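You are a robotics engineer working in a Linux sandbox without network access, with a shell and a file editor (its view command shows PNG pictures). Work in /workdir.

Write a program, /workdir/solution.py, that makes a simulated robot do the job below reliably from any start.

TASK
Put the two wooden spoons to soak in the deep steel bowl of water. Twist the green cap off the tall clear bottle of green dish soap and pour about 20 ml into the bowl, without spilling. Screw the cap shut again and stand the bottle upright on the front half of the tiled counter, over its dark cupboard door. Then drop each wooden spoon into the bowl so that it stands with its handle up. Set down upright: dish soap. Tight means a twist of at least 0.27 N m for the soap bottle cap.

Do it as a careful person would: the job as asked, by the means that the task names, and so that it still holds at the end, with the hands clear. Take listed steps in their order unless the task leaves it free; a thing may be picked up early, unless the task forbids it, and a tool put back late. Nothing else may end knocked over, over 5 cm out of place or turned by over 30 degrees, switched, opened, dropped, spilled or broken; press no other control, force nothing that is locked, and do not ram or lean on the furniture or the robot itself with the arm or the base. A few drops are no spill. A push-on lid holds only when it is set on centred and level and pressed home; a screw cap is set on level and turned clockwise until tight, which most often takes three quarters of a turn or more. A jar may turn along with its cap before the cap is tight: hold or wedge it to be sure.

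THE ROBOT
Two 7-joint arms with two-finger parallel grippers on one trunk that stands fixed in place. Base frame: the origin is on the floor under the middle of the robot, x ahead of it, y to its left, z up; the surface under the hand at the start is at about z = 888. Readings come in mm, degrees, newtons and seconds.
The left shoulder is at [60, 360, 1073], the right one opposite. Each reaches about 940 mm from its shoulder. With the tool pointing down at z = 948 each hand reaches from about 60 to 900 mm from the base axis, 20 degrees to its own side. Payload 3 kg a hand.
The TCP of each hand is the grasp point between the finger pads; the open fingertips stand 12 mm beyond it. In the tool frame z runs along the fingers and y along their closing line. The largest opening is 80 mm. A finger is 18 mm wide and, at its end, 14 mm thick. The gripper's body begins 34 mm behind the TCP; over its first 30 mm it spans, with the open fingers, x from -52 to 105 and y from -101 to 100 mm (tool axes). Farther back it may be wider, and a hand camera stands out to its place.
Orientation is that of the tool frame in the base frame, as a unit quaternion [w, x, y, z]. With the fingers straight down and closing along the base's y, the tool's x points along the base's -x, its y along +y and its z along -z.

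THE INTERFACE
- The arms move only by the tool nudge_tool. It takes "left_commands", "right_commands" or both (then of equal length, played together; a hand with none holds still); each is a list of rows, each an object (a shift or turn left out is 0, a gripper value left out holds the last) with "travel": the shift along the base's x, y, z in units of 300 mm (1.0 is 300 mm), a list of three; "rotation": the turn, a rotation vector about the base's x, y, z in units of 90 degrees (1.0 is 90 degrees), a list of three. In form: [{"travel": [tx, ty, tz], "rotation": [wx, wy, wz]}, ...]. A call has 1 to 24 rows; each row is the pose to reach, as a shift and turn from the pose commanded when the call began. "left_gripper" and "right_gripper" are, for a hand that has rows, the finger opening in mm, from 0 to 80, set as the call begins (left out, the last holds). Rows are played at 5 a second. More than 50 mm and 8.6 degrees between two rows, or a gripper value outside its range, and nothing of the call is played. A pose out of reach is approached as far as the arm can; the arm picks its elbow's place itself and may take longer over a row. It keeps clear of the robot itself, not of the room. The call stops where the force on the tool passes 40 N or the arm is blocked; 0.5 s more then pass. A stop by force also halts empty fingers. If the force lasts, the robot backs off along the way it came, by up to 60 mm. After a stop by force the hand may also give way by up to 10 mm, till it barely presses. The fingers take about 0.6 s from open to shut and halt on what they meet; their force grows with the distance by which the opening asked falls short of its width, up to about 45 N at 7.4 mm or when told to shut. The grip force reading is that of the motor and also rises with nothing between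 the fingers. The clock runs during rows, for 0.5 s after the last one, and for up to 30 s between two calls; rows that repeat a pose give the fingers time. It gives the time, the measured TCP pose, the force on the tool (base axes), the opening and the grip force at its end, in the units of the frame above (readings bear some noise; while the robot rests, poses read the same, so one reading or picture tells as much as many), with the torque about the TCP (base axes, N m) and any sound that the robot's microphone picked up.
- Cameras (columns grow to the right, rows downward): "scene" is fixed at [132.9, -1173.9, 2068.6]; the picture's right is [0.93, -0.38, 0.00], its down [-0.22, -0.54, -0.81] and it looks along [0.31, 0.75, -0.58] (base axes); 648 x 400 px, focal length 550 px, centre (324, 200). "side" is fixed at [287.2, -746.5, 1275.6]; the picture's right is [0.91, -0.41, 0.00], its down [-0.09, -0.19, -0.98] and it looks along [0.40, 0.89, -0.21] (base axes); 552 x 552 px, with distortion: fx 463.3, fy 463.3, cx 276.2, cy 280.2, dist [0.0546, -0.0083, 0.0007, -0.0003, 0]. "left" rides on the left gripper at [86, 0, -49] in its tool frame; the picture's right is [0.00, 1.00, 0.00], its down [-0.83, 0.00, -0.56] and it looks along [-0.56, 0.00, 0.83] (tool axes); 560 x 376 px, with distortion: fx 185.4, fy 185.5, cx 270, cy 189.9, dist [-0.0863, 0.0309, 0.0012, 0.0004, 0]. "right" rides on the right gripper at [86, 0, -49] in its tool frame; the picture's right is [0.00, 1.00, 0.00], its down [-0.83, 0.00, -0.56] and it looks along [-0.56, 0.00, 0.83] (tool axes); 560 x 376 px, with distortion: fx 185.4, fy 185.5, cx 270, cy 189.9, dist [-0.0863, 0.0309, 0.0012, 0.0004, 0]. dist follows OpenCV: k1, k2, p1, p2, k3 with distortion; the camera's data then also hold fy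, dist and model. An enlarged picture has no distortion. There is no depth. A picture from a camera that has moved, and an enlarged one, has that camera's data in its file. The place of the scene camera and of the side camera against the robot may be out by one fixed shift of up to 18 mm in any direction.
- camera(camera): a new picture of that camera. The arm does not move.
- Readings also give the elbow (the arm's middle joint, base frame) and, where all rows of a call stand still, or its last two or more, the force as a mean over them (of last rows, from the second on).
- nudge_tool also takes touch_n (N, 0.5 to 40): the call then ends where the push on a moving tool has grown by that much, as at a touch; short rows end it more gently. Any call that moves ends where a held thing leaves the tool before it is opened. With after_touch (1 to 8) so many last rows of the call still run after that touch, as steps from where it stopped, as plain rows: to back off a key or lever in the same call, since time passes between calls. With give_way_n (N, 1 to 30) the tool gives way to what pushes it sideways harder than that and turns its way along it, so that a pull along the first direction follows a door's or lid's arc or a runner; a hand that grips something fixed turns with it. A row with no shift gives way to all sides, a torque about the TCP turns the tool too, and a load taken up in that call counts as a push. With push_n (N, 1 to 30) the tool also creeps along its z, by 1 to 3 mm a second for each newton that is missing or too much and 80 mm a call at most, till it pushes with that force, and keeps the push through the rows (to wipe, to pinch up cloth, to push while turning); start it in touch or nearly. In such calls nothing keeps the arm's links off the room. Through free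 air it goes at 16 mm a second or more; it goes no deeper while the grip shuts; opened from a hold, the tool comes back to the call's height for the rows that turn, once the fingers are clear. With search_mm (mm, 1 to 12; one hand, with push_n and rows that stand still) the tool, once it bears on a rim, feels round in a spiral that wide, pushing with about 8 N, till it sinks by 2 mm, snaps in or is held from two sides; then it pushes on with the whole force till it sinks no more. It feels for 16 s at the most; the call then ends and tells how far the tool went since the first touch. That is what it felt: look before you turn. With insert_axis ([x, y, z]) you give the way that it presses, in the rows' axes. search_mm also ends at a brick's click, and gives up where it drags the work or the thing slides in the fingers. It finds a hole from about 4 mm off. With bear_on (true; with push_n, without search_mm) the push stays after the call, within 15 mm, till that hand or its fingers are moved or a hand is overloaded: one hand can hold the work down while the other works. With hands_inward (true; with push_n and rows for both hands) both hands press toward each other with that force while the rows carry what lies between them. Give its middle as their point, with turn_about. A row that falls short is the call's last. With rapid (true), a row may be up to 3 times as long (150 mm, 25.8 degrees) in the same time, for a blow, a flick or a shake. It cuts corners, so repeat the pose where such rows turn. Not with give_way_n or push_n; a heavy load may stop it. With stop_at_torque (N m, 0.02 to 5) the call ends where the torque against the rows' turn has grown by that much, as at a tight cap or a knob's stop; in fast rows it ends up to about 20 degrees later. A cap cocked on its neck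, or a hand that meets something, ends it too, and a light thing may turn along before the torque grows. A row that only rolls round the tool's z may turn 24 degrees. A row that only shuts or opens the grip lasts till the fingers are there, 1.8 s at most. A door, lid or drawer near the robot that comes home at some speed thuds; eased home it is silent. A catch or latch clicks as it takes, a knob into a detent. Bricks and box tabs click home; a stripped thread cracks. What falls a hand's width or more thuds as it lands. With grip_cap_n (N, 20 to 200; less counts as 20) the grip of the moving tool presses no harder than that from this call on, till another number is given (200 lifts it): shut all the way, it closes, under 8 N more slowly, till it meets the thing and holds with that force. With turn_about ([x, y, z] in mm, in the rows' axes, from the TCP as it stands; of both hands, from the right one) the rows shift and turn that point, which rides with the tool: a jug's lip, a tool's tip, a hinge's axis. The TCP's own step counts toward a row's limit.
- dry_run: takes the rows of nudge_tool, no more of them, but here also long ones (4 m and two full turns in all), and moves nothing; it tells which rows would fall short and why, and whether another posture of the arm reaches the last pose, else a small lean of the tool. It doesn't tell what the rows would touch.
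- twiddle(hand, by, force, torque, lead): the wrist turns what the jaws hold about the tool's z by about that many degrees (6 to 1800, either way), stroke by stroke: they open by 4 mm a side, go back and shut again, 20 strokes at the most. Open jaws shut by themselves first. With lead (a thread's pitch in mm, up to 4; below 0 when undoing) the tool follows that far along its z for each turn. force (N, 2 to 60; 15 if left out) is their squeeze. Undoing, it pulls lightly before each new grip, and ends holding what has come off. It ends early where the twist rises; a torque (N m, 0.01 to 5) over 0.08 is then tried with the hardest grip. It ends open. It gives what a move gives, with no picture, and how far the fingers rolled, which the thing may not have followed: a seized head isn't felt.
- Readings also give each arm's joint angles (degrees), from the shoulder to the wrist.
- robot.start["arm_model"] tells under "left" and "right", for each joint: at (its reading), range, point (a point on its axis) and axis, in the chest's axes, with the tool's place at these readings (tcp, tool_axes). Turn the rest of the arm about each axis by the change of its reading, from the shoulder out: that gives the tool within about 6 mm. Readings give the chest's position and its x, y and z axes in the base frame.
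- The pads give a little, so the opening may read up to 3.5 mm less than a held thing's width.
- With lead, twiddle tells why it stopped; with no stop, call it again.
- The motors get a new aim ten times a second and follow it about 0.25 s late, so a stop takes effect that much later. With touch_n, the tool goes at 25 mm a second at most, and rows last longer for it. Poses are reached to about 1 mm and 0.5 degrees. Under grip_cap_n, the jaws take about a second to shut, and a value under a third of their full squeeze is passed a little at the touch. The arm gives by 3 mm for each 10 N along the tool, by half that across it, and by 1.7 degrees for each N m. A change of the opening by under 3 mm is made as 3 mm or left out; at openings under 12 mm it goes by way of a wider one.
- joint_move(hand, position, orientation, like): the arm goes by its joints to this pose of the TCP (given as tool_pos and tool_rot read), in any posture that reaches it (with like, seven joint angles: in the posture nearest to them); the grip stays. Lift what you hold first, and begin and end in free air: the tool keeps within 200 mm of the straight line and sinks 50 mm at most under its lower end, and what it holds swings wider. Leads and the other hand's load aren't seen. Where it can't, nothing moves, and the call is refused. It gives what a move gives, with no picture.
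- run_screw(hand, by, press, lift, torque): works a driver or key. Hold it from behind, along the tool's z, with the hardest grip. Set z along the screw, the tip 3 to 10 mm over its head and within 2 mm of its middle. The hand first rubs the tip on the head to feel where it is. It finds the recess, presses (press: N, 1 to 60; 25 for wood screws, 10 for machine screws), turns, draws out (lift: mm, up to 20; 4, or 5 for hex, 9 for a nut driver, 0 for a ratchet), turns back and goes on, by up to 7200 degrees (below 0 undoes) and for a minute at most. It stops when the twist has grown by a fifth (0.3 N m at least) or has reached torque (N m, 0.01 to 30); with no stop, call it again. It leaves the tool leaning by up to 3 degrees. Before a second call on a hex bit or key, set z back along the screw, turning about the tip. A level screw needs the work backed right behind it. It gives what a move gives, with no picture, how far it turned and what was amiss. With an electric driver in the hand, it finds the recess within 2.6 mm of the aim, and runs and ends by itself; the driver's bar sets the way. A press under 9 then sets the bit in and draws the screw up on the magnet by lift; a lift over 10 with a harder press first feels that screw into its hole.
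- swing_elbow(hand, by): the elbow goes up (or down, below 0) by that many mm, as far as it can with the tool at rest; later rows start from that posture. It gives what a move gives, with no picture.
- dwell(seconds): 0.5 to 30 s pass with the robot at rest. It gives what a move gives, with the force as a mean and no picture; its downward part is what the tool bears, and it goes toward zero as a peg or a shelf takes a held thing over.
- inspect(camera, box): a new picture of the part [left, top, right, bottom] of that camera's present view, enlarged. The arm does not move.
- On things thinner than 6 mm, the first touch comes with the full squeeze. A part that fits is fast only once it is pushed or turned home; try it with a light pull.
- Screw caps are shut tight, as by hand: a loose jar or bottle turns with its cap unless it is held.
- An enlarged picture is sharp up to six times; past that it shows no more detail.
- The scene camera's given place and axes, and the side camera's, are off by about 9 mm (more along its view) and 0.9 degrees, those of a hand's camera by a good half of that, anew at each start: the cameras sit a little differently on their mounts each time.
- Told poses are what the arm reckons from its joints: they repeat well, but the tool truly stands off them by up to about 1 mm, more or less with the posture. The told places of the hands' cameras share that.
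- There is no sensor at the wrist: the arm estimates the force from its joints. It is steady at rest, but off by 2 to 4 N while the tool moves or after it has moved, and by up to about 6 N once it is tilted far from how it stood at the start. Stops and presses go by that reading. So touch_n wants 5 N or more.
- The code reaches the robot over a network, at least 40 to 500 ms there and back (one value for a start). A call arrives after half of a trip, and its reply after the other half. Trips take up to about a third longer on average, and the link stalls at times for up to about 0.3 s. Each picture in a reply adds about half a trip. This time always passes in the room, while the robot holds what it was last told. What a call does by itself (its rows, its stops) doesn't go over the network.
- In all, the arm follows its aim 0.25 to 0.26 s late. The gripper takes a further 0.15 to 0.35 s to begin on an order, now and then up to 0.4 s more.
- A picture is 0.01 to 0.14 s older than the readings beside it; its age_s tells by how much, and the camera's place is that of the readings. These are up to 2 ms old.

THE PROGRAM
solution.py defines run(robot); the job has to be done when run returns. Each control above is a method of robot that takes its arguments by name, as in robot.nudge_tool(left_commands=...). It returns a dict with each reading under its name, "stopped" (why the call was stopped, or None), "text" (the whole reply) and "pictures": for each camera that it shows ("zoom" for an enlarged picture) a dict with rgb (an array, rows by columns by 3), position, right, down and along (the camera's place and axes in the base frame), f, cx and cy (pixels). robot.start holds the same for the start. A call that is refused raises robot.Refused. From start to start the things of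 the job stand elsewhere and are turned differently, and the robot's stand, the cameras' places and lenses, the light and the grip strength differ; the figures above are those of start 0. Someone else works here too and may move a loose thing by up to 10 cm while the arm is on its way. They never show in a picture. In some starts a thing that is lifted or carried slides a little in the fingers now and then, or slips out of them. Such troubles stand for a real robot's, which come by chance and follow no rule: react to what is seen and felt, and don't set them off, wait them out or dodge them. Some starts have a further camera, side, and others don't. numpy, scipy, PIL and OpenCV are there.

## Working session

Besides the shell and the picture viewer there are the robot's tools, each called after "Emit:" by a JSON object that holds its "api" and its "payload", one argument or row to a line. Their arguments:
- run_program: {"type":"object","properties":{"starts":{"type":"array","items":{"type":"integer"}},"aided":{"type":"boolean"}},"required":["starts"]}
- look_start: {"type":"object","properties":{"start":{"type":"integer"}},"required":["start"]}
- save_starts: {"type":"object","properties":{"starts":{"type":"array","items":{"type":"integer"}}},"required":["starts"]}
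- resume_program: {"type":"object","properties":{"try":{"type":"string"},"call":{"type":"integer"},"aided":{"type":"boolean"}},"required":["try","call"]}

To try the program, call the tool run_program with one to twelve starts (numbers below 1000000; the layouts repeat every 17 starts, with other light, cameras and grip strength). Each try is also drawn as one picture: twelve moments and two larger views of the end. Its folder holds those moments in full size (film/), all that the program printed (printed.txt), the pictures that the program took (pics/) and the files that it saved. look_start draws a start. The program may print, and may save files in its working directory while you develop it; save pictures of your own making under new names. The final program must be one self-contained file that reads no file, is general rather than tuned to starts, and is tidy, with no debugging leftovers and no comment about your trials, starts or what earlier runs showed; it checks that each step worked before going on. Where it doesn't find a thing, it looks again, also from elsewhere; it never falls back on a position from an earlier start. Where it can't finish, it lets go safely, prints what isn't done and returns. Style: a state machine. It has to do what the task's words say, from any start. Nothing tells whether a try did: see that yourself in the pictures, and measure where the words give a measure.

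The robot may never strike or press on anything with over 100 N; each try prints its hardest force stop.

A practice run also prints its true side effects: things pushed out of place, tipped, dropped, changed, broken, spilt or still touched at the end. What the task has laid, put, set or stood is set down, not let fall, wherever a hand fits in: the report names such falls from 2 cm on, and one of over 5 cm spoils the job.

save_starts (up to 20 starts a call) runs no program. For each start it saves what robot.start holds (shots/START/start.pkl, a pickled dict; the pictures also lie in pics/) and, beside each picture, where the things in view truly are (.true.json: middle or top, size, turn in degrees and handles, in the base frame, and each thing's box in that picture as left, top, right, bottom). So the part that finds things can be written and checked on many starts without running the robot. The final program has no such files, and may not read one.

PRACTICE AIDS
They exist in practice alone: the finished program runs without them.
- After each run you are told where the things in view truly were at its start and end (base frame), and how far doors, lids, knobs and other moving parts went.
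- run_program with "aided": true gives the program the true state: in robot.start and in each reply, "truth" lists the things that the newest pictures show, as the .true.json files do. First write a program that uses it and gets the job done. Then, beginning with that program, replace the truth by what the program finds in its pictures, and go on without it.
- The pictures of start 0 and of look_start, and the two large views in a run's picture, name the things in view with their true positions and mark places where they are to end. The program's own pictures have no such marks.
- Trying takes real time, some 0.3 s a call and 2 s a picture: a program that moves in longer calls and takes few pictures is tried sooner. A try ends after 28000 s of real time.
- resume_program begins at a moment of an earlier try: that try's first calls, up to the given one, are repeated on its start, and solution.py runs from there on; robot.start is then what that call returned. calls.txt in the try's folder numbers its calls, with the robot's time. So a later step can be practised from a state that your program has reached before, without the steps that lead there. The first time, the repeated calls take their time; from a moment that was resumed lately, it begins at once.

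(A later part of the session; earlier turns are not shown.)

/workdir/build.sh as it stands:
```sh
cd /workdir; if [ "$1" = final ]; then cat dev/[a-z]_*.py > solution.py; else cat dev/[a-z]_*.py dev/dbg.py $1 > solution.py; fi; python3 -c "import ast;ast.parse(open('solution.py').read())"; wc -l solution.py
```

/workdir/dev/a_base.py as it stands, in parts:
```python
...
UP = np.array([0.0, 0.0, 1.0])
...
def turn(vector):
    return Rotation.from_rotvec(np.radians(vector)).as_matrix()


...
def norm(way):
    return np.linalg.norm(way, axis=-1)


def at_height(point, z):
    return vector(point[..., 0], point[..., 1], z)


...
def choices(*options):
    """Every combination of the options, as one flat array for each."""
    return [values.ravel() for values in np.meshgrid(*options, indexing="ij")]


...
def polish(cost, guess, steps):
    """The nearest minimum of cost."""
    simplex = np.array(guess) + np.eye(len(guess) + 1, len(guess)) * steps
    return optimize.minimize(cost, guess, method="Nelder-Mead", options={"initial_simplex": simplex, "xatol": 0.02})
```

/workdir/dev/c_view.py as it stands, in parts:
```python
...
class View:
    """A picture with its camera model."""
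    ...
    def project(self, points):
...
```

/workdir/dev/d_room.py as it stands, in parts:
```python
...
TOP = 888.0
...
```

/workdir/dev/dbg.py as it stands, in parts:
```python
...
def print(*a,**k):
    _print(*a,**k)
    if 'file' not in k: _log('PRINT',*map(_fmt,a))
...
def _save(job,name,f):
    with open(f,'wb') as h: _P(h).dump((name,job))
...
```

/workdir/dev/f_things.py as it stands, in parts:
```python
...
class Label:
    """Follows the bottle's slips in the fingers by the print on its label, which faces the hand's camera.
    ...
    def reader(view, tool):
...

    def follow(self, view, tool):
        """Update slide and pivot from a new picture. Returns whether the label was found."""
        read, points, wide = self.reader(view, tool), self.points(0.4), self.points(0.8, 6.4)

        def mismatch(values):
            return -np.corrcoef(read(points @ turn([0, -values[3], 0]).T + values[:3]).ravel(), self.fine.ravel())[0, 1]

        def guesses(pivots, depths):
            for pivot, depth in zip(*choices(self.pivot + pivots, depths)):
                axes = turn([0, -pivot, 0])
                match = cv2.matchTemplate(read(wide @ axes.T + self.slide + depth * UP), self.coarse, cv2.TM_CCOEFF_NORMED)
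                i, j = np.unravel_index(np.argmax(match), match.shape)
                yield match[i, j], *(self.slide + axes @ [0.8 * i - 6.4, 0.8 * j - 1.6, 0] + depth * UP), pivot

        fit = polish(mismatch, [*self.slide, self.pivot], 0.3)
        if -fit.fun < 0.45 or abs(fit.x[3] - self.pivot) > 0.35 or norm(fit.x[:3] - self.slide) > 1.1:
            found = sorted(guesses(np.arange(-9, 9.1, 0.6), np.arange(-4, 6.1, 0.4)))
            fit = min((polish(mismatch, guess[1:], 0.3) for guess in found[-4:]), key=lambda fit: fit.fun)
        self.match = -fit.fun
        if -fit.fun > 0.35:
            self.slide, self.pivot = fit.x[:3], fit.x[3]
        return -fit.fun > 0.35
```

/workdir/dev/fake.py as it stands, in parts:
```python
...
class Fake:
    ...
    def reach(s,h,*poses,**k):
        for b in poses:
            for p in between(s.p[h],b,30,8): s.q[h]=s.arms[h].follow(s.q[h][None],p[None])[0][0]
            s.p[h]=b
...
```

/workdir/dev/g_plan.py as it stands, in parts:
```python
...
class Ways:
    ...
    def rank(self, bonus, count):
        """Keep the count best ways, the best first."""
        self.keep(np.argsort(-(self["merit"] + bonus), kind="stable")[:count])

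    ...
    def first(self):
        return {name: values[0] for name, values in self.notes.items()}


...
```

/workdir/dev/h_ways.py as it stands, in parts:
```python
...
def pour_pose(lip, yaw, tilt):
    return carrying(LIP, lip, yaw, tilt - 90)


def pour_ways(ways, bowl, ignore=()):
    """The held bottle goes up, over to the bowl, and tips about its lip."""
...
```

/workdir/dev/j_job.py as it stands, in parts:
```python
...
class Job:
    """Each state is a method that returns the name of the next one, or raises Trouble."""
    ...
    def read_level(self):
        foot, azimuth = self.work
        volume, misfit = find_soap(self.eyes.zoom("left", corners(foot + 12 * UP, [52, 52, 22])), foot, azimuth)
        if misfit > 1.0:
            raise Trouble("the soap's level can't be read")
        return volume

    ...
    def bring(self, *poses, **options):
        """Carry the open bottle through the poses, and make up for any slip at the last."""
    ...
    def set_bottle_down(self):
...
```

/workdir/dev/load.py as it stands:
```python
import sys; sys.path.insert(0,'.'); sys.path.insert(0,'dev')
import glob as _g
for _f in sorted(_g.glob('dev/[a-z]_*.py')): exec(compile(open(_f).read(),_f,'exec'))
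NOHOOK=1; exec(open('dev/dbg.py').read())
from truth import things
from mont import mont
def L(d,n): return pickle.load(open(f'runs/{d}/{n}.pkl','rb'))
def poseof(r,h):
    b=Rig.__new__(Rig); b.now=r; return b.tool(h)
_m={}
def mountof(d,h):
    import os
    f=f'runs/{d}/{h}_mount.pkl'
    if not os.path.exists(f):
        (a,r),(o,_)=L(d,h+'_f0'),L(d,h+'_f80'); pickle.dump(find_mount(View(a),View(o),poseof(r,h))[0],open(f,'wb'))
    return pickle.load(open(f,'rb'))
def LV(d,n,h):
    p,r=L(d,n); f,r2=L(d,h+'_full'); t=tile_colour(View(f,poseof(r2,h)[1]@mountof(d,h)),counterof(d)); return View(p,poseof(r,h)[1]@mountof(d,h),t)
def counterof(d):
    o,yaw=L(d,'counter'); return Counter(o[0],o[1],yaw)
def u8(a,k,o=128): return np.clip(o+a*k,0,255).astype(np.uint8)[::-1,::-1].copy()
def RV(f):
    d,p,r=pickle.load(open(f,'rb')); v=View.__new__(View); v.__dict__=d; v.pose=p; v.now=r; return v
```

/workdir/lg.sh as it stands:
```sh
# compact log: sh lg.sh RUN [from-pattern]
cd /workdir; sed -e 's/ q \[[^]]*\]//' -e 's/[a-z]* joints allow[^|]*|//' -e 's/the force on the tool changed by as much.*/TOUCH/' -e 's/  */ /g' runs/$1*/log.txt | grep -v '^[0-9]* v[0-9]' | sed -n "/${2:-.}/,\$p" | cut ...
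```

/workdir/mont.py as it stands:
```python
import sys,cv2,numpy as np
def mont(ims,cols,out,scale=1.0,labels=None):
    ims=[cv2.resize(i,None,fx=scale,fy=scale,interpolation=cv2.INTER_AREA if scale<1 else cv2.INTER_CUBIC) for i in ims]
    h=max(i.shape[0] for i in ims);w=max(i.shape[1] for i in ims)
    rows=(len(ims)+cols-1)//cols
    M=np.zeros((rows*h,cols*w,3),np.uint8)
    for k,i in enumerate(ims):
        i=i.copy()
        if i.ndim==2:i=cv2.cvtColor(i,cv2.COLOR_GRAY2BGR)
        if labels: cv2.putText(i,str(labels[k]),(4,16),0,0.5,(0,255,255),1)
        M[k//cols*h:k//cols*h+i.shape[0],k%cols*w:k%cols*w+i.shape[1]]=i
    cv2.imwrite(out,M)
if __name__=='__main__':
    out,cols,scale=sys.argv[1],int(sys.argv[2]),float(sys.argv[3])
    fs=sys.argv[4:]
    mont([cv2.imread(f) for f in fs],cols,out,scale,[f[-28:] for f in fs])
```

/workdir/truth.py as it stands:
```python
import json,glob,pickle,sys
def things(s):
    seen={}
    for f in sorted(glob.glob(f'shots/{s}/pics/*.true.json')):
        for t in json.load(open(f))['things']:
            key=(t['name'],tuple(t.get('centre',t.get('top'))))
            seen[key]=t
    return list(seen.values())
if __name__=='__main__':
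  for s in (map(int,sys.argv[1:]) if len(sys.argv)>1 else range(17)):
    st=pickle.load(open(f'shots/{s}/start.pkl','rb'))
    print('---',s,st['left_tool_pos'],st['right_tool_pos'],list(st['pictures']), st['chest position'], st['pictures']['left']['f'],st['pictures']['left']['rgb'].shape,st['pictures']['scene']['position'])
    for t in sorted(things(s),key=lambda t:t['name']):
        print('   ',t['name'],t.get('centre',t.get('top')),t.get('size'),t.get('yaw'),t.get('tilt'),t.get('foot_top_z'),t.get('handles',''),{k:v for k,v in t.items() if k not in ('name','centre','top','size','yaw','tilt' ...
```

View /workdir/v/m.png

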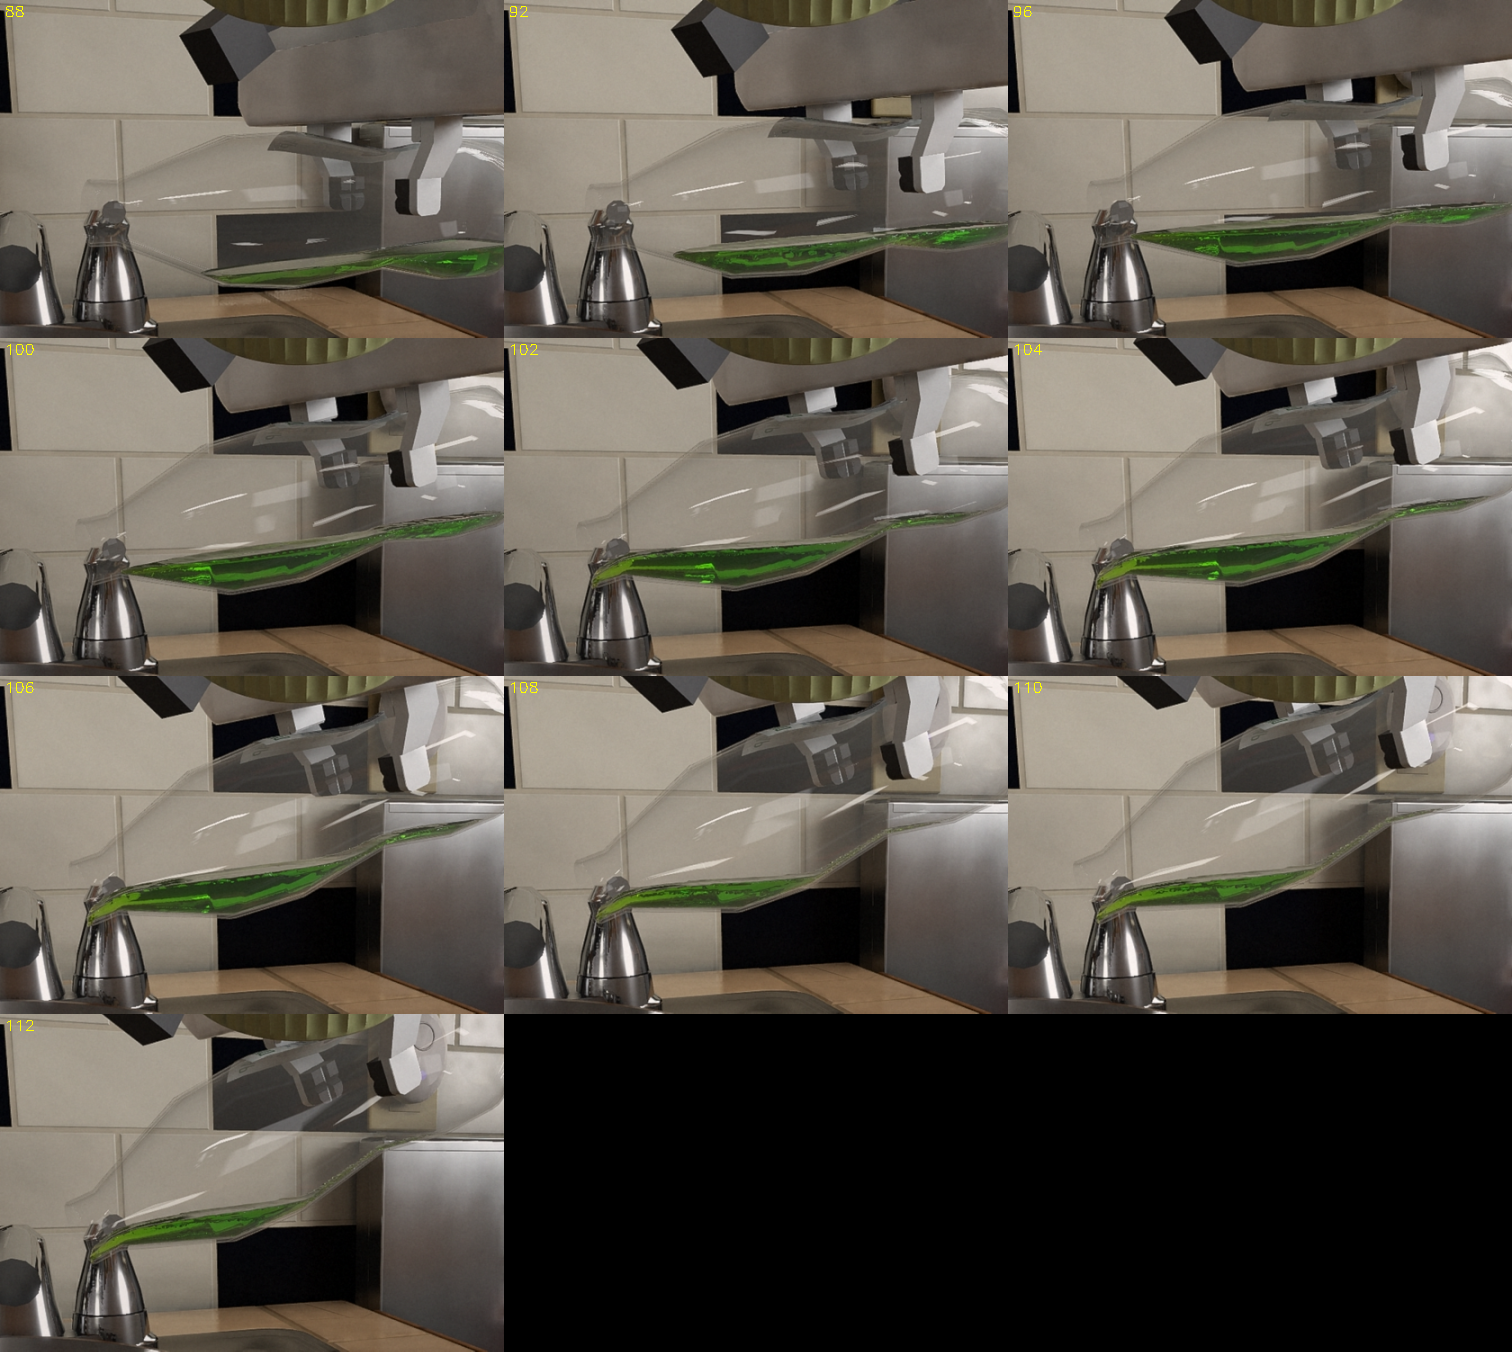

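```bash
cd /workdir
python3 - <<'E'
s=open('dev/f_things.py').read()
a=s.index("    def follow(self, view, tool):")
s=s[:a]+'''    def follow(self, view, tool):
        """Update slide and pivot from a new picture. Returns whether the label was found."""
        read, points, wide = self.reader(view, tool), self.points(0.4), self.points(0.8, 6.4)

        def mismatch(values):
            return -np.corrcoef(read(points @ turn([0, -values[3], 0]).T + values[:3]).ravel(), self.fine.ravel())[0, 1]

        def guesses(along):
            for pivot, depth in zip(*choices(self.pivot + np.arange(-9, 9.1, 0.6), np.arange(-4, 6.1, 0.4))):
                axes, slide = turn([0, -pivot, 0]), self.slide + [along, 0, depth]
                match = cv2.matchTemplate(read(wide @ axes.T + slide), self.coarse, cv2.TM_CCOEFF_NORMED)
                i, j = np.unravel_index(np.argmax(match), match.shape)
                yield match[i, j], *(slide + axes @ [0.8 * i - 6.4, 0.8 * j - 1.6, 0]), pivot

        fit = polish(mismatch, [*self.slide, self.pivot], 0.3)
        if -fit.fun < 0.45 or abs(fit.x[3] - self.pivot) > 0.35 or norm(fit.x[:3] - self.slide) > 1.1:
            for along in (0, -11, 11, -22, 22):
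                fits = [polish(mismatch, guess[1:], 0.3) for guess in sorted(guesses(along))[-4:]]
                fit = min(fit, *fits, key=lambda fit: fit.fun)
                if -fit.fun > 0.45:
                    break
        self.match = -fit.fun
        if -fit.fun > 0.35:
            self.slide, self.pivot = fit.x[:3], fit.x[3]
        return -fit.fun > 0.35
'''
open('dev/f_things.py','w').write(s)
E
ls runs/017_start1/v*label*; cat > /tmp/a.py <<'E'
exec(open('dev/load.py').read())
import glob
fs=sorted(glob.glob('runs/017_start1/v*label*'))
def tool(v): return poseof(v.now,'right')
v=RV(fs[0]); lab=Label(v,tool(v))
for f in fs[-2:]:
    v=RV(f); lab.slide,lab.pivot=np.zeros(3),0.; t=time.time(); print(f,lab.follow(v,tool(v)),lab.slide,lab.pivot,lab.match,time.time()-t)
mont([RV(f).rgb[...,::-1] for f in (fs[0],fs[4],fs[-1])],3,'v/m.png',0.7)
E
python3 /tmp/a.py; rm -f log.txt
```

```text
runs/017_start1/v052_r_label_view.pkl
runs/017_start1/v059_r_label_view.pkl
runs/017_start1/v061_r_label_view.pkl
runs/017_start1/v063_r_label_view.pkl
runs/017_start1/v065_r_label_view.pkl
runs/017_start1/v067_r_label_view.pkl
runs/017_start1/v072_r_label_view.pkl
runs/017_start1/v074_r_label_view.pkl
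runs/017_start1/v078_r_label_view.pkl
runs/017_start1/v082_r_label_view.pkl
runs/017_start1/v078_r_label_view.pkl True [ 0.1 -0.3  0.1] 0.11652108935370056 0.9547186246710636 0.16422510147094727
runs/017_start1/v082_r_label_view.pkl True [-14.7   0.    1.6] -0.3261147477266368 0.481316287631995 5.023837089538574
```

View /workdir/v/m.png

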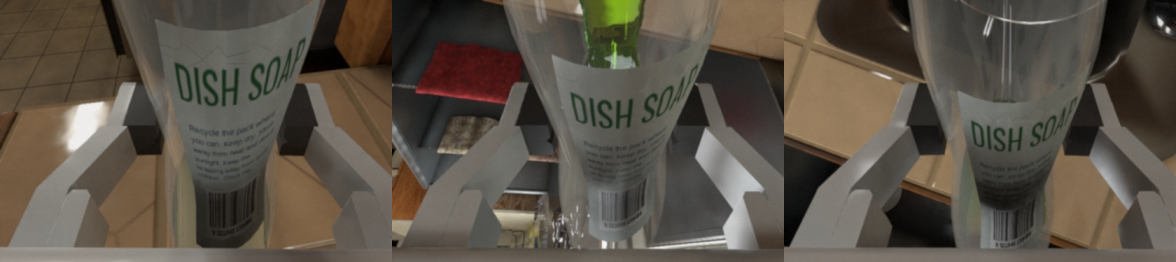

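```bash
cd /workdir; cat > /tmp/x.py <<'E'
DIPS=[(110,0),(110,4),(110,8),(114,4),(114,8)]
def pour(self):
    rig, ways = self.rig, self.planner.ways("right")
    pour_ways(ways, self.bowl)
    ways.rank(-abs(ways["aim"] - 90) / 100, 1)
    way, before = ways.first(), self.left
    tilt,hold=DIPS.pop(0)
    self.bring(way["lifted"], way["away"], way["near"], way["ready"], step=30, swing=6)
    tipped=pour_pose(way["lip"], way["yaw"], tilt)
    rig.reach("right", *map(self.gripped, [way["level"],*[tipped]*(1+hold),way["level"],way["ready"]]), step=30, swing=(tilt-92)/3+0.2)
    self.bring(*[way[name] for name in ("near", "away", "lifted")], step=30, swing=6)
    self.set_bottle_down()
    self.left = self.read_level()
    print("poured", tilt,hold, before, before-self.left)
    return "pour" if DIPS and self.left>20 else "close_bottle"
def _p(self):
    _save(self,'pour','state_pour%d.pkl'%len(DIPS)); return pour(self)
Job.pour=_p
E
sh build.sh /tmp/x.py
```

```text
1401 solution.py
```

Emit:
{"api": "run_program", "payload": {
  "starts": [0,2],
  "aided": true
}}

```text
start 0: the program ran to its end; ended at 287 s after 146 calls; force stops 0; side effects: none; picture: runs/023_start0/film.png
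truly, at the start (base frame, mm): dish soap bottle middle [631.0, 208.0, 1019.0], turned 1.0 degrees; mixer bowl middle [738.0, -188.0, 835.0], turned -90.0 degrees; tiled counter top [630.0, 200.0, 888.0], turned -90.0 degrees; wooden spoon middle [514.0, 32.0, 896.0], turned -91.0 degrees; wooden spoon middle [867.0, 113.0, 896.0], turned -3.0 degrees; soap bottle cap middle [631.0, 208.0, 1148.0], turned 1.0 degrees
truly, at the end (base frame, mm): dish soap bottle middle [644.0, 239.0, 1019.0], turned 64.0 degrees; mixer bowl middle [735.0, -188.0, 835.0], turned -87.0 degrees; tiled counter top [630.0, 200.0, 888.0], turned -90.0 degrees; wooden spoon middle [774.0, -137.0, 889.0], turned -141.0 degrees; wooden spoon middle [867.0, 113.0, 896.0], turned -3.0 degrees; soap bottle cap middle [644.0, 239.0, 1148.0], turned 103.0 degrees; bottle cap middle [818.0, 318.0, 1118.0], turned -90.0 degrees; almond milk bottle middle [818.0, 318.0, 1000.0], turned -90.0 degrees; hand sink cold tap middle [879.0, -214.0, 947.0], turned to 0.0 degrees (shut 0.0, open 90.0); hand sink hot tap middle [879.0, -110.0, 947.0], turned to 0.0 degrees (shut 0.0, open 90.0); hand gel bottle middle [905.0, 214.0, 980.0], turned -50.0 degrees; hand soap pump middle [970.0, 273.0, 1157.0], slid to -0.0 (shut 0.0, open 13.0)
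truly, parts that move: hand sink cold tap turns from 0 (shut) to 90 (open) degrees: 0 at the start, 0 to 0 on the way, 0 at the end; hand sink hot tap turns from 0 (shut) to 90 (open) degrees: 0 at the start, 0 to 0 on the way, 0 at the end; hand soap pump slides from 0 (shut) to 13 (open) mm: -0 at the start, -0 to -0 on the way, -0 at the end; microwave timer dial turns from 0 (shut) to 300 (open) degrees: 0 at the start, 0 to 0 on the way, 0 at the end
poured 110 0 60.66789837107444 2.6061521930061176
poured 110 4 58.061746178068326 13.978068151088024
poured 110 8 44.0836780269803 12.643221417071437
poured 114 4 31.440456609908864 13.140199636267958

start 2: the program crashed; ended at 379 s after 170 calls; force stops 0; side effects: none; picture: runs/023_start2/film.png
truly, at the start (base frame, mm): dish soap bottle middle [662.0, 156.0, 1019.0], turned -174.0 degrees; mixer bowl middle [788.0, -237.0, 835.0], turned -90.0 degrees; tiled counter top [680.0, 150.0, 888.0], turned -90.0 degrees; wooden spoon middle [564.0, -214.0, 896.0], turned -90.0 degrees; wooden spoon middle [907.0, 56.0, 896.0], turned 175.0 degrees; soap bottle cap middle [662.0, 156.0, 1148.0], turned -174.0 degrees
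truly, at the end (base frame, mm): dish soap bottle middle [651.0, 248.0, 1019.0], turned 90.0 degrees; mixer bowl middle [785.0, -238.0, 835.0], turned -88.0 degrees; tiled counter top [680.0, 150.0, 888.0], turned -90.0 degrees; wooden spoon middle [563.0, -207.0, 896.0], turned -90.0 degrees; wooden spoon middle [907.0, 56.0, 896.0], turned 175.0 degrees; hand sink hot tap middle [929.0, -159.0, 947.0], turned to 0.0 degrees (shut 0.0, open 90.0); soap bottle cap middle [651.0, 248.0, 1148.0], turned 127.0 degrees; hand sink cold tap middle [929.0, -263.0, 947.0], turned to 0.0 degrees (shut 0.0, open 90.0)
truly, parts that move: hand sink cold tap turns from 0 (shut) to 90 (open) degrees: 0 at the start, 0 to 0 on the way, 0 at the end; hand sink hot tap turns from 0 (shut) to 90 (open) degrees: 0 at the start, 0 to 0 on the way, 0 at the end; hand soap pump slides from 0 (shut) to 13 (open) mm: -0 at the start, -0 to -0 on the way, -0 at the end; microwave timer dial turns from 0 (shut) to 300 (open) degrees: 0 at the start, 0 to 0 on the way, 0 at the end
poured 110 0 60.423720624922176 3.1234373330930296
poured 110 4 57.300283291829146 13.729661709520684
poured 110 8 43.57062158230846 12.865030977595197
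poured 114 4 30.705590604713265 3.805881066696699
poured 114 8 26.899709538016566 -1.1134527435644053
Traceback (most recent call last):
  File "solution.py", line 1307, in run
    Job(robot).work_through("get_bearings")
    ~~~~~~~~~~~~~~~~~~~~~~~^^^^^^^^^^^^^^^^
  File "solution.py", line 1303, in work_through
    state = getattr(self, state)()
  File "solution.py", line 1379, in g
    return f(self,*a,**k)
  File "solution.py", line 1283, in take_spoon
    rig.reach(hand, way["lifted"], way["raised"], step=25)
    ~~~~~~~~~^^^^^^^^^^^^^^^^^^^^^^^^^^^^^^^^^^^^^^^^^^^^^
  File "solution.py", line 147, in reach
    raise Trouble(f"the {hand} hand did not arrive ({stopped or 'out of reach'})")
<run_path>.Trouble: the right hand did not arrive (stopped in row 5 (right hand): the held thing left the tool; the commanded pose is now the measured one)
```

```bash
cd /workdir; for d in runs/023*; do echo $d; cat $d/printed.txt; done
```

```text
runs/023_start0
poured 110 0 60.66789837107444 2.6061521930061176
poured 110 4 58.061746178068326 13.978068151088024
poured 110 8 44.0836780269803 12.643221417071437
poured 114 4 31.440456609908864 13.140199636267958
runs/023_start2
poured 110 0 60.423720624922176 3.1234373330930296
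poured 110 4 57.300283291829146 13.729661709520684
poured 110 8 43.57062158230846 12.865030977595197
poured 114 4 30.705590604713265 3.805881066696699
poured 114 8 26.899709538016566 -1.1134527435644053
Traceback (most recent call last):
  File "solution.py", line 1307, in run
    Job(robot).work_through("get_bearings")
    ~~~~~~~~~~~~~~~~~~~~~~~^^^^^^^^^^^^^^^^
  File "solution.py", line 1303, in work_through
    state = getattr(self, state)()
  File "solution.py", line 1379, in g
    return f(self,*a,**k)
  File "solution.py", line 1283, in take_spoon
    rig.reach(hand, way["lifted"], way["raised"], step=25)
    ~~~~~~~~~^^^^^^^^^^^^^^^^^^^^^^^^^^^^^^^^^^^^^^^^^^^^^
  File "solution.py", line 147, in reach
    raise Trouble(f"the {hand} hand did not arrive ({stopped or 'out of reach'})")
<run_path>.Trouble: the right hand did not arrive (stopped in row 5 (right hand): the held thing left the tool; the commanded pose is now the measured one)
```

```bash
cd /workdir; sh lg.sh 023_start2 "PRINT poured 110 8" 190 | grep -v "^ truth" | cut -c1-330 | head -120
```

```text
PRINT poured 110 8 43.57 12.87
107 t229 nudge r [ 724.6 -255.5 1062.6 -89.7 -54.9] F [ 1.1 1.7 -0.5] w 38.3 
108 t232 nudge r [ 768. -405.9 1004.4 -90.1 -9.4] F [-0.5 0.3 0.4] w 38.3 
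 label ([-2.8 0.3 2. ], 1.92, 0.79) 2.5s
110 t236 nudge r [ 767.6 -404.3 1006. -90.1 -12. ] F [ 0.8 0. -0.1] w 38.3 
 label ([-2.6 0. 1.8], 1.97, 0.77) 0.2s
112 t240 nudge r [ 767.4 -403. 1005.2 -90.2 -11.6] F [0. 0.2 2.4] w 38.2 
113 t245 nudge r [ 677.7 43. 1058.8 -89.1 -82.7] F [-0.5 2.3 -1.1] w 38.2 
114 t248 nudge r [ 652.7 238.6 1041.2 -88.7 -91.8] F [-1.1 0.5 1.8] w 38.2 
 label ([-3.3 0.1 2.2], 4.27, 0.84) 2.5s
116 t252 nudge r [ 652.1 237.4 1041.9 -88.7 -94.3] F [-1.1 1.1 0.6] w 38.2 
 label ([-3.6 -0. 2.1], 4.13, 0.86) 0.2s
118 t254 nudge r [ 651.1 237.7 1008.9 -88.6 -94.2] F [-1.1 1.7 -0.9] w 38.2 
 label ([-3.6 0.2 1.7], 4.12, 0.85) 0.2s
120 t257 nudge r {'touch_n': 6} [652.6 237.8 991.2 -88.1 -94.4] F [-1.6 2. 0.7] w 38.2 
 label ([-3.3 0.1 2.1], 4.19, 0.86) 0.2s
122 t260 nudge r {'right_gripper': 50.0} [652.5 237.9 990.1 -88.2 -94.4] F [-2.1 1.4 0.1] w 50.2 
123 t261 nudge r [652.5 239.1 988.9 -88.6 -90. ] F [-1.5 2.8 -0.9] w 50.2 
124 t263 nudge r {'right_gripper': 0.0} [652.2 240. 989. -88.6 -90. ] F [-1.8 2.6 -0.9] w 38.6 
 label ([-3.3 -0.4 0.5], 0.53, 0.68) 2.5s
 find_soap (26.90, 0.34) 0.0s
PRINT poured 114 4 30.71 3.81
127 t271 nudge r [ 724.4 -254.1 1065.3 -89.8 -55.6] F [-1. 1.4 -0.1] w 38.6 
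128 t274 nudge r [ 767.3 -402.6 1004.5 -90.4 -10.5] F [0.9 1.7 1.1] w 38.2 
 label ([-4.2 0.5 1. ], -0.20, 0.77) 2.6s
130 t278 nudge r [ 767.8 -402.5 1004.7 -89.9 -10. ] F [-0.1 1.1 1.7] w 38.2 
 label ([-4.1 0.3 1.2], -0.14, 0.77) 0.1s
132 t284 nudge r [ 768.2 -402. 1005.3 -89.9 -9.6] F [ 0.8 -1.2 1.6] w 38.2 
133 t288 nudge r [ 677.3 44. 1060.8 -89.1 -80.4] F [-1.1 0.9 -0.4] w 38.2 
134 t291 nudge r [ 652.7 239.3 1042.9 -88.5 -90.1] F [-2.9 2.5 0.1] w 38.2 
 label ([-4.2 -0.1 0.6], 0.08, 0.90) 0.2s
136 t293 nudge r [ 651.9 239.2 1009.7 -88.6 -90.1] F [-1.8 1.9 1.5] w 38.2 
 label ([-3.8 0.4 0.5], 0.01, 0.92) 0.2s
138 t296 nudge r {'touch_n': 6} [652. 238.8 991.3 -88.6 -90.2] F [-1.8 2.1 2.3] w 38.2 
 label ([-3.9 0.2 1.3], 0.06, 0.93) 0.2s
140 t298 nudge r {'right_gripper': 50.0} [652. 238.9 991.1 -88.6 -89.9] F [-1.9 1.8 2.6] w 50.2 
141 t300 nudge r [651.8 240.1 988. -88.6 -90. ] F [-2. 2. 2.] w 50.2 
142 t302 nudge r {'right_gripper': 0.0} [651.8 240.2 988.2 -88.5 -90. ] F [-2. 1.8 2. ] w 38.5 
 label ([-0.2 0.8 2.2], -0.24, 0.88) 1.8s
 find_soap (28.01, 0.19) 0.0s
PRINT poured 114 8 26.90 -1.11
===== close_bottle 144
145 t310 nudge l [ 652.1 248. 1210. 84.6 -0.1] F [2.2 2.7 1. ] w 30.7 
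146 t311 nudge l [ 650.3 248.7 1169.7 84.9 0.1] F [1.4 1.2 0.7] w 30.7 
147 t314 nudge l {'touch_n': 6} [ 650.6 248.6 1153.8 85.4 -0.1] F [ 2. -0.8 0.2] w 30.7 stopped in row 7 (left hand): TOUCH
148 t331 twidd l {'by': 720, 'force': 45, 'torque': 0.6, 'lead': 3.3} [ 651. 248.5 1150.8 227.3 0.1] F [ 0.7 1.6 -0.5] w 47.5 fingers rolled: 235.0 | strokes: 3 | stopped: the twist at the w
149 t333 nudge l {'left_gripper': 70.0} [ 651. 248.6 1150.8 227.3 0.1] F [ 0.5 1.7 -0.7] w 70.5 
150 t335 nudge l [ 650.5 248.8 1220.8 227.3 0.1] F [-0.2 1.8 -0.2] w 70.5 
===== stand_bottle 150
151 t337 nudge r {'right_gripper': 80.0} [651.6 240.2 988.2 -88.6 -90. ] F [-0.3 1.1 0.3] w 79.9 
152 t339 nudge r [654.6 139.6 987.5 -88.6 -90. ] F [-3.1 2.2 0.8] w 79.9 
153 t343 nudge l [ 650.2 248.6 1225.7 315.1 -0.2] F [ 2.6 1.6 -0.2] w 70.5 
 find_cap ([650.4 250.3 888. ], 0.93) 0.0s
===== choose_spoon 154
155 t348 nudge r [ 618.5 -244.7 1238.6 -0. 0.1] F [0.1 0. 2.1] w 79.9 
156 t349 nudge r [ 618.3 -244.6 1237.7 -0.2 0.2] F [ 0. -0.2 2.5] w 79.9 
157 t352 nudge l [ 620.3 65.5 1237.6 360.1 0.1] F [ 1.6 -0.2 -0.1] w 70.5 
 find_bowl (Bowl[ 776.3 -227.9 910.8][ 8.3 -4.2], 0.78) 0.4s
 find_spoons (Spoon[907.7 56.1 894. ] az 174.6 m 0.72, Spoon[ 565.4 -210.6 894. ] az -90.7 m 0.70) 1.3s
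163 t360 nudge l [ 329.9 399.8 1300.1 360.1 -0. ] F [1.2 0.7 0.3] w 70.5 
164 t364 nudge r [ 329.7 -449.6 1299.5 0. -0.1] F [1.6 0.5 1.7] w 79.9 
===== take_spoon 164
165 t370 nudge r {'right_gripper': 45.0} [ 567.3 -85.2 1015.1 89.3 -35.8] F [ 0.2 -1.3 3. ] w 44.9 
 find_handle (Spoon[ 563.3 -216.6 894. ] az -90.7 m 1.00, 0.86) 0.5s
167 t373 nudge r [564.3 -91.7 926.2 89.3 -35.8] F [ 1.6 -2.4 2.6] w 44.9 
168 t375 nudge r {'touch_n': 6} [565.5 -90.8 904.9 89.3 -36.1] F [ 1. -3.4 3.4] w 44.9 
169 t377 nudge r {'right_gripper': 0.0} [565.5 -90.9 904.9 89.3 -36.1] F [ 1.1 -3.3 3.5] w 11.2 
170 t378 nudge r [566.1 -84.1 990.9 89.4 -36. ] F [-0.2 -0.6 2.2] w 0.0 stopped in row 5 (right hand): the held thing left the tool; the commanded pose is now the measured one
```

View /workdir/runs/023_start0/film.png

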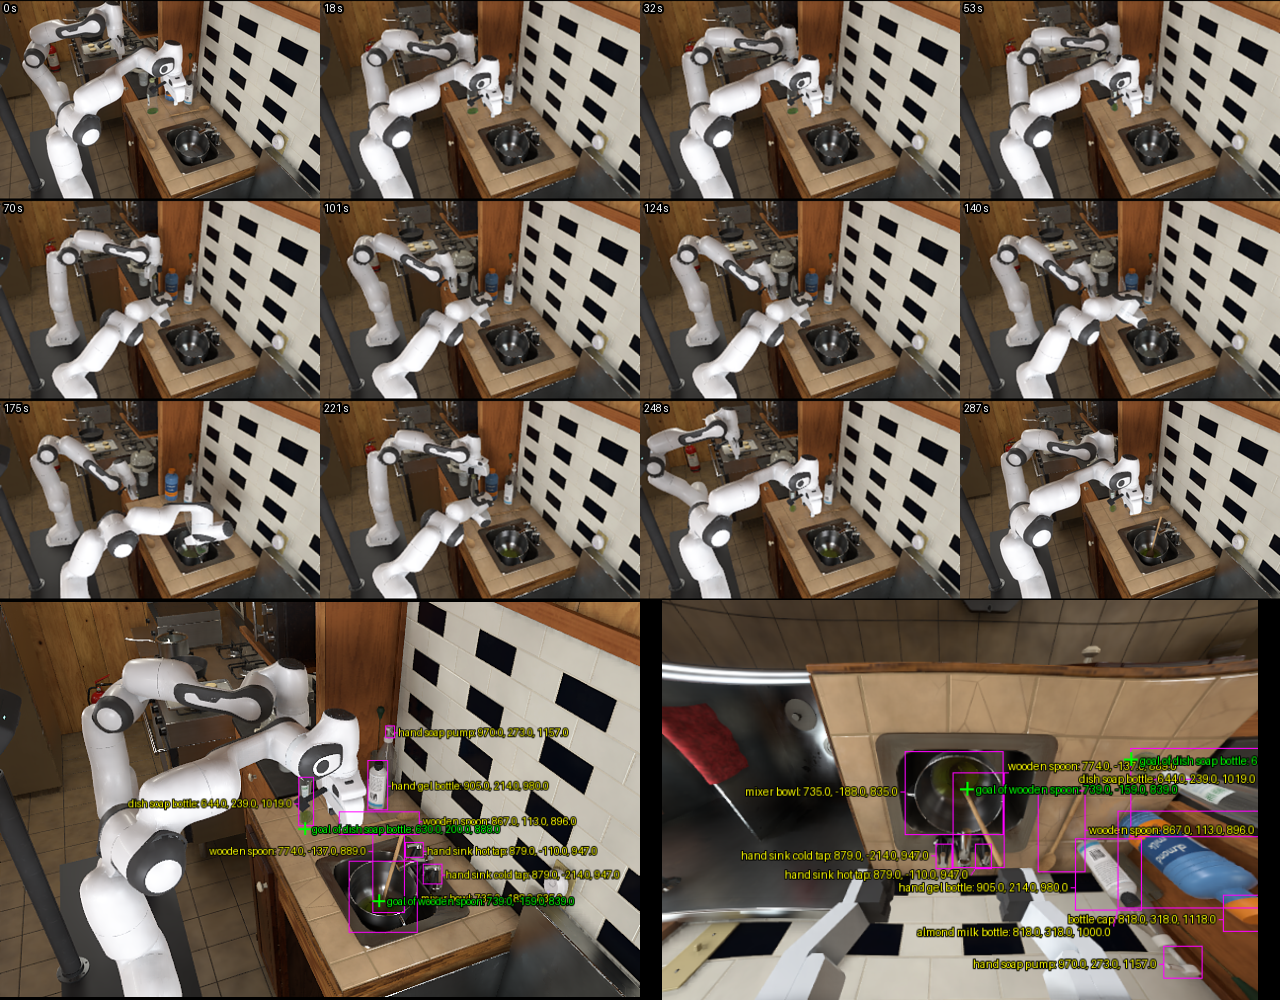

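```bash
cd /workdir; sh lg.sh 023_start0 "===== close" 150 | grep -v "^ truth" | grep -v "^ label" | head -50; cat > /tmp/a.py <<'E'
exec(open('dev/load.py').read())
import glob
fs=sorted(glob.glob('runs/023_start0/v*read_level*'))+sorted(glob.glob('runs/023_start2/v*read_level*'))
mont([RV(f).rgb[::-1,::-1,::-1] for f in fs],6,'v/m.png',0.5,[f[9:20] for f in fs])
E
python3 /tmp/a.py
```

```text
===== close_bottle 104
105 t198 nudge l [ 657.3 246.4 1210.6 85.1 -0.2] F [0.3 0.8 0. ] w 30.4 
106 t199 nudge l [ 656.8 245.4 1209.3 85.5 -0.2] F [1.1 0.1 1.3] w 30.4 
107 t200 nudge l [ 658.1 243.4 1169.6 85.1 0.3] F [0.9 0.7 0.9] w 30.4 
108 t202 nudge l {'touch_n': 6} [ 658.8 243.2 1152.6 85.1 -0.2] F [0.8 1. 1.5] w 30.4 stopped in row 7 (left hand): TOUCH
109 t220 twidd l {'by': 720, 'force': 45, 'torque': 0.6, 'lead': 3.3} [ 657.9 243.1 1149.1 221.9 0.5] F [ 1.9 -0.1 0.5] w 47.5 fingers rolled: 241.0 |
110 t222 nudge l {'left_gripper': 70.0} [ 657.9 243.1 1149.1 221.9 0.5] F [ 1.8 -0.2 0.3] w 70.6 
111 t223 nudge l [ 657.9 242.8 1219.3 221.9 0.4] F [1.5 0.8 0.8] w 70.6 
===== stand_bottle 111
112 t225 nudge r {'right_gripper': 80.0} [656.9 237.8 987.7 -96.9 -90. ] F [ 0.4 -2. -2.3] w 79.9 
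113 t227 nudge r [644. 139.1 987.5 -96.9 -90. ] F [-0.9 -1. -1.7] w 79.9 
114 t231 nudge l [ 657.6 246.5 1224.6 315. -0.2] F [1.4 0.4 1.1] w 70.6 
 find_cap ([645.1 241.2 888. ], 0.87) 0.1s
116 t233 nudge l [ 645. 240.8 1225.5 315. 0.4] F [1.6 1. 1.2] w 70.6 
 find_cap ([644.6 241. 888. ], 0.87) 0.0s
===== choose_spoon 117
118 t238 nudge r [ 571.4 -186.7 1230.9 -5.6 -5.6] F [ 1.3 1.5 -1.4] w 79.9 
119 t239 nudge r [ 565.1 -205.6 1238.4 0.2 0.3] F [ 1.2 1.5 -0.9] w 79.9 
120 t241 nudge l [ 564.4 103.8 1238.1 359.9 -0.2] F [1. 0.7 0.9] w 70.6 
 find_bowl (Bowl[ 724.9 -184.2 909.6][ 7.1 -4.4], 0.77) 0.4s
 find_spoons (Spoon[514.9 27.8 894. ] az -92.1 m 0.75, Spoon[865.5 115.6 894. ] az -3.8 m 0.57) 1.4s
126 t248 nudge l [ 329.8 400.5 1299.7 359.9 0. ] F [1.3 1. 0.9] w 70.6 
127 t251 nudge r [ 329.9 -450.4 1300.1 -0.3 -0.1] F [ 0.6 0.7 -1.7] w 79.9 
===== take_spoon 127
128 t257 nudge r {'right_gripper': 45.0} [ 519.9 153.2 1012.9 88. -12. ] F [ 3.2 1.8 -1.8] w 44.9 
129 t258 nudge r {'right_gripper': 45.0} [ 520. 152.9 1013.1 88. -11.9] F [ 2.6 2.5 -1.9] w 44.9 
 find_handle (Spoon[513.9 27.8 894. ] az -92.1 m 1.00, 0.89) 0.4s
131 t260 nudge r [518.4 153.6 925. 88. -12. ] F [-1.3 1.7 -1.4] w 44.9 
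132 t262 nudge r {'touch_n': 6} [518. 153.1 903.6 87.4 -12.1] F [ 0.9 1.6 -1. ] w 44.9 
133 t264 nudge r {'right_gripper': 0.0} [518. 153.1 903.6 87.4 -12.1] F [ 0.8 1.7 -1. ] w 11.2 
134 t267 nudge r [ 519.1 153.7 1152.7 88. -11.9] F [ 2.6 1.9 -3.8] w 11.2 
===== soak_spoon 134
135 t271 nudge r [ 813.6 -100.5 1207.8 41.7 45.9] F [-0.2 0.4 -1.7] w 11.2 
136 t273 nudge r [ 813.6 -98.3 1035.3 42.3 46.5] F [-0.7 -0.5 -2.4] w 11.2 
137 t275 nudge r {'touch_n': 6} [ 813.1 -99.1 1006.1 41.7 46.5] F [ 0.2 0.8 -0.1] w 11.2 
139 t277 nudge r {'right_gripper': 50.0} [ 813.1 -99.1 1006.4 41.7 46.5] F [ 0.9 1.2 -0.1] w 50.2 
141 t280 nudge r [ 775.8 -133.2 1053.5 41.7 46.5] F [ 2.2 -1.3 -3.7] w 50.2 
143 t283 nudge r [ 565.9 -206.4 1239. 0.5 -0.3] F [ 0.2 -0.2 -1.8] w 50.2 
145 t286 nudge l [ 564.8 103. 1238.2 360.1 0.2] F [ 1.1 0.2 -0.3] w 70.6 
```

View /workdir/v/m.png

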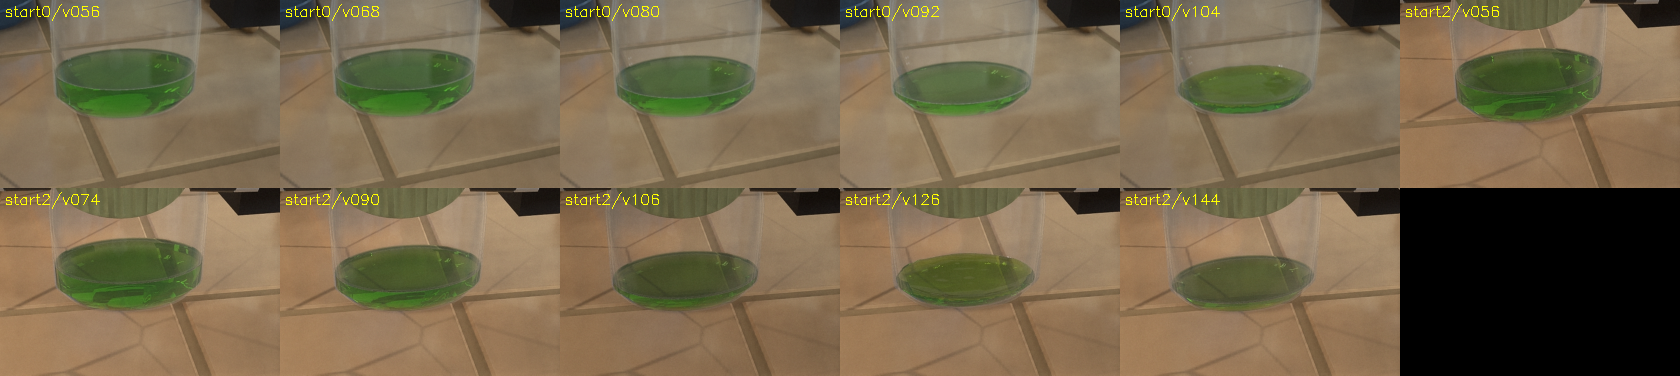

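```bash
cd /workdir; ls shots | tr '\n' ' '; cat > /tmp/a.py <<'E'
exec(open('dev/load.py').read())
import os
ims=[];labs=[]
for n in sorted(map(int,os.listdir('shots'))):
    st=pickle.load(open(f'shots/{n}/start.pkl','rb')); T={t['name']:t for t in things(n)}
    B=at_height(np.array(T['dish soap bottle']['centre']),TOP)
    cam='side' if 'side' in st['pictures'] else 'scene'
    v=View(st['pictures'][cam]); c=v.project(B+25*UP); s=v.lens[0,0]/norm(v.eye-B)
    k=160/(130*s); M=np.array([[k,0,80-k*c[0]],[0,k,80-k*c[1]]])
    ims.append(cv2.warpAffine(v.rgb[...,::-1].copy(),M,(160,160),flags=cv2.INTER_CUBIC)); labs.append(f'{n} {cam}')
mont(ims,10,'v/m.png',1,labs)
E
python3 /tmp/a.py
```

```text
0 1 10 11 12 13 14 15 16 2 3 4 5 6 7 8 9 
```

View /workdir/v/m.png

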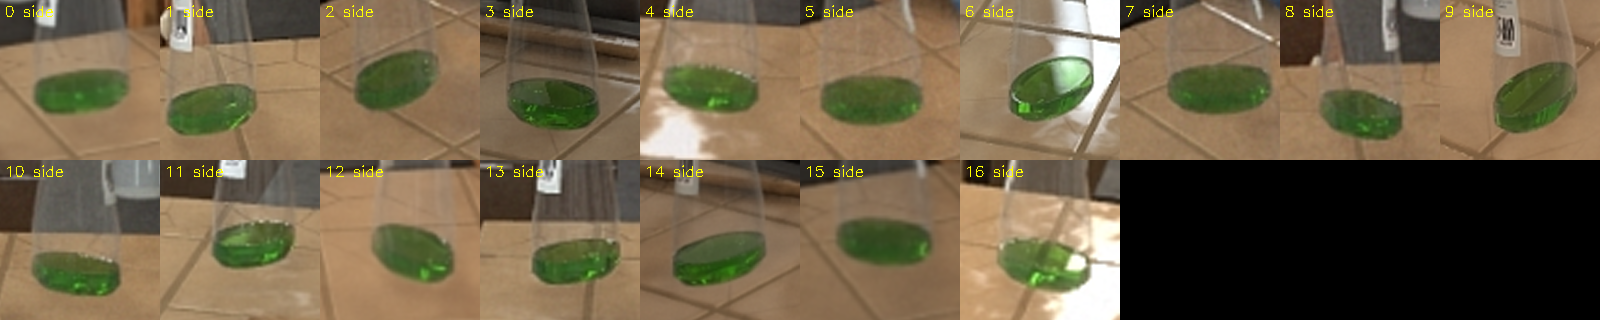

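Emit:
{"api": "save_starts", "payload": {
  "starts": [500,501,502,503,504,505,506,507,508,509,90010,90011,90012,90013,90014,90015,90016,777001,777002,777003]
}}

```text
shots/500: start.pkl, pics/000_scene.true.json, pics/000_right.true.json, pics/000_left.true.json, pics/000_side.true.json
shots/501: start.pkl, pics/000_scene.true.json, pics/000_right.true.json, pics/000_left.true.json, pics/000_side.true.json
shots/502: start.pkl, pics/000_scene.true.json, pics/000_right.true.json, pics/000_left.true.json, pics/000_side.true.json
shots/503: start.pkl, pics/000_scene.true.json, pics/000_right.true.json, pics/000_left.true.json, pics/000_side.true.json
shots/504: start.pkl, pics/000_scene.true.json, pics/000_right.true.json, pics/000_left.true.json, pics/000_side.true.json
shots/505: start.pkl, pics/000_scene.true.json, pics/000_right.true.json, pics/000_left.true.json, pics/000_side.true.json
shots/506: start.pkl, pics/000_scene.true.json, pics/000_right.true.json, pics/000_left.true.json, pics/000_side.true.json
shots/507: start.pkl, pics/000_scene.true.json, pics/000_right.true.json, pics/000_left.true.json, pics/000_side.true.json
shots/508: start.pkl, pics/000_scene.true.json, pics/000_right.true.json, pics/000_left.true.json, pics/000_side.true.json
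shots/509: start.pkl, pics/000_scene.true.json, pics/000_right.true.json, pics/000_left.true.json, pics/000_side.true.json
shots/90010: start.pkl, pics/000_scene.true.json, pics/000_right.true.json, pics/000_left.true.json, pics/000_side.true.json
shots/90011: start.pkl, pics/000_scene.true.json, pics/000_right.true.json, pics/000_left.true.json, pics/000_side.true.json
shots/90012: start.pkl, pics/000_scene.true.json, pics/000_right.true.json, pics/000_left.true.json, pics/000_side.true.json
shots/90013: start.pkl, pics/000_scene.true.json, pics/000_right.true.json, pics/000_left.true.json, pics/000_side.true.json
shots/90014: start.pkl, pics/000_scene.true.json, pics/000_right.true.json, pics/000_left.true.json, pics/000_side.true.json
shots/90015: start.pkl, pics/000_scene.true.json, pics/000_right.true.json, pics/000_left.true.json, pics/000_side.true.json
shots/90016: start.pkl, pics/000_scene.true.json, pics/000_right.true.json, pics/000_left.true.json, pics/000_side.true.json
shots/777001: start.pkl, pics/000_scene.true.json, pics/000_right.true.json, pics/000_left.true.json, pics/000_side.true.json
shots/777002: start.pkl, pics/000_scene.true.json, pics/000_right.true.json, pics/000_left.true.json, pics/000_side.true.json
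shots/777003: start.pkl, pics/000_scene.true.json, pics/000_right.true.json, pics/000_left.true.json, pics/000_side.true.json
```

```bash
cd /workdir; sed -i "s/for n in sorted(map(int,os.listdir('shots'))):/for n in sorted(map(int,os.listdir('shots')))[17:]:/" /tmp/a.py; python3 /tmp/a.py
```

```text
(no output)
```

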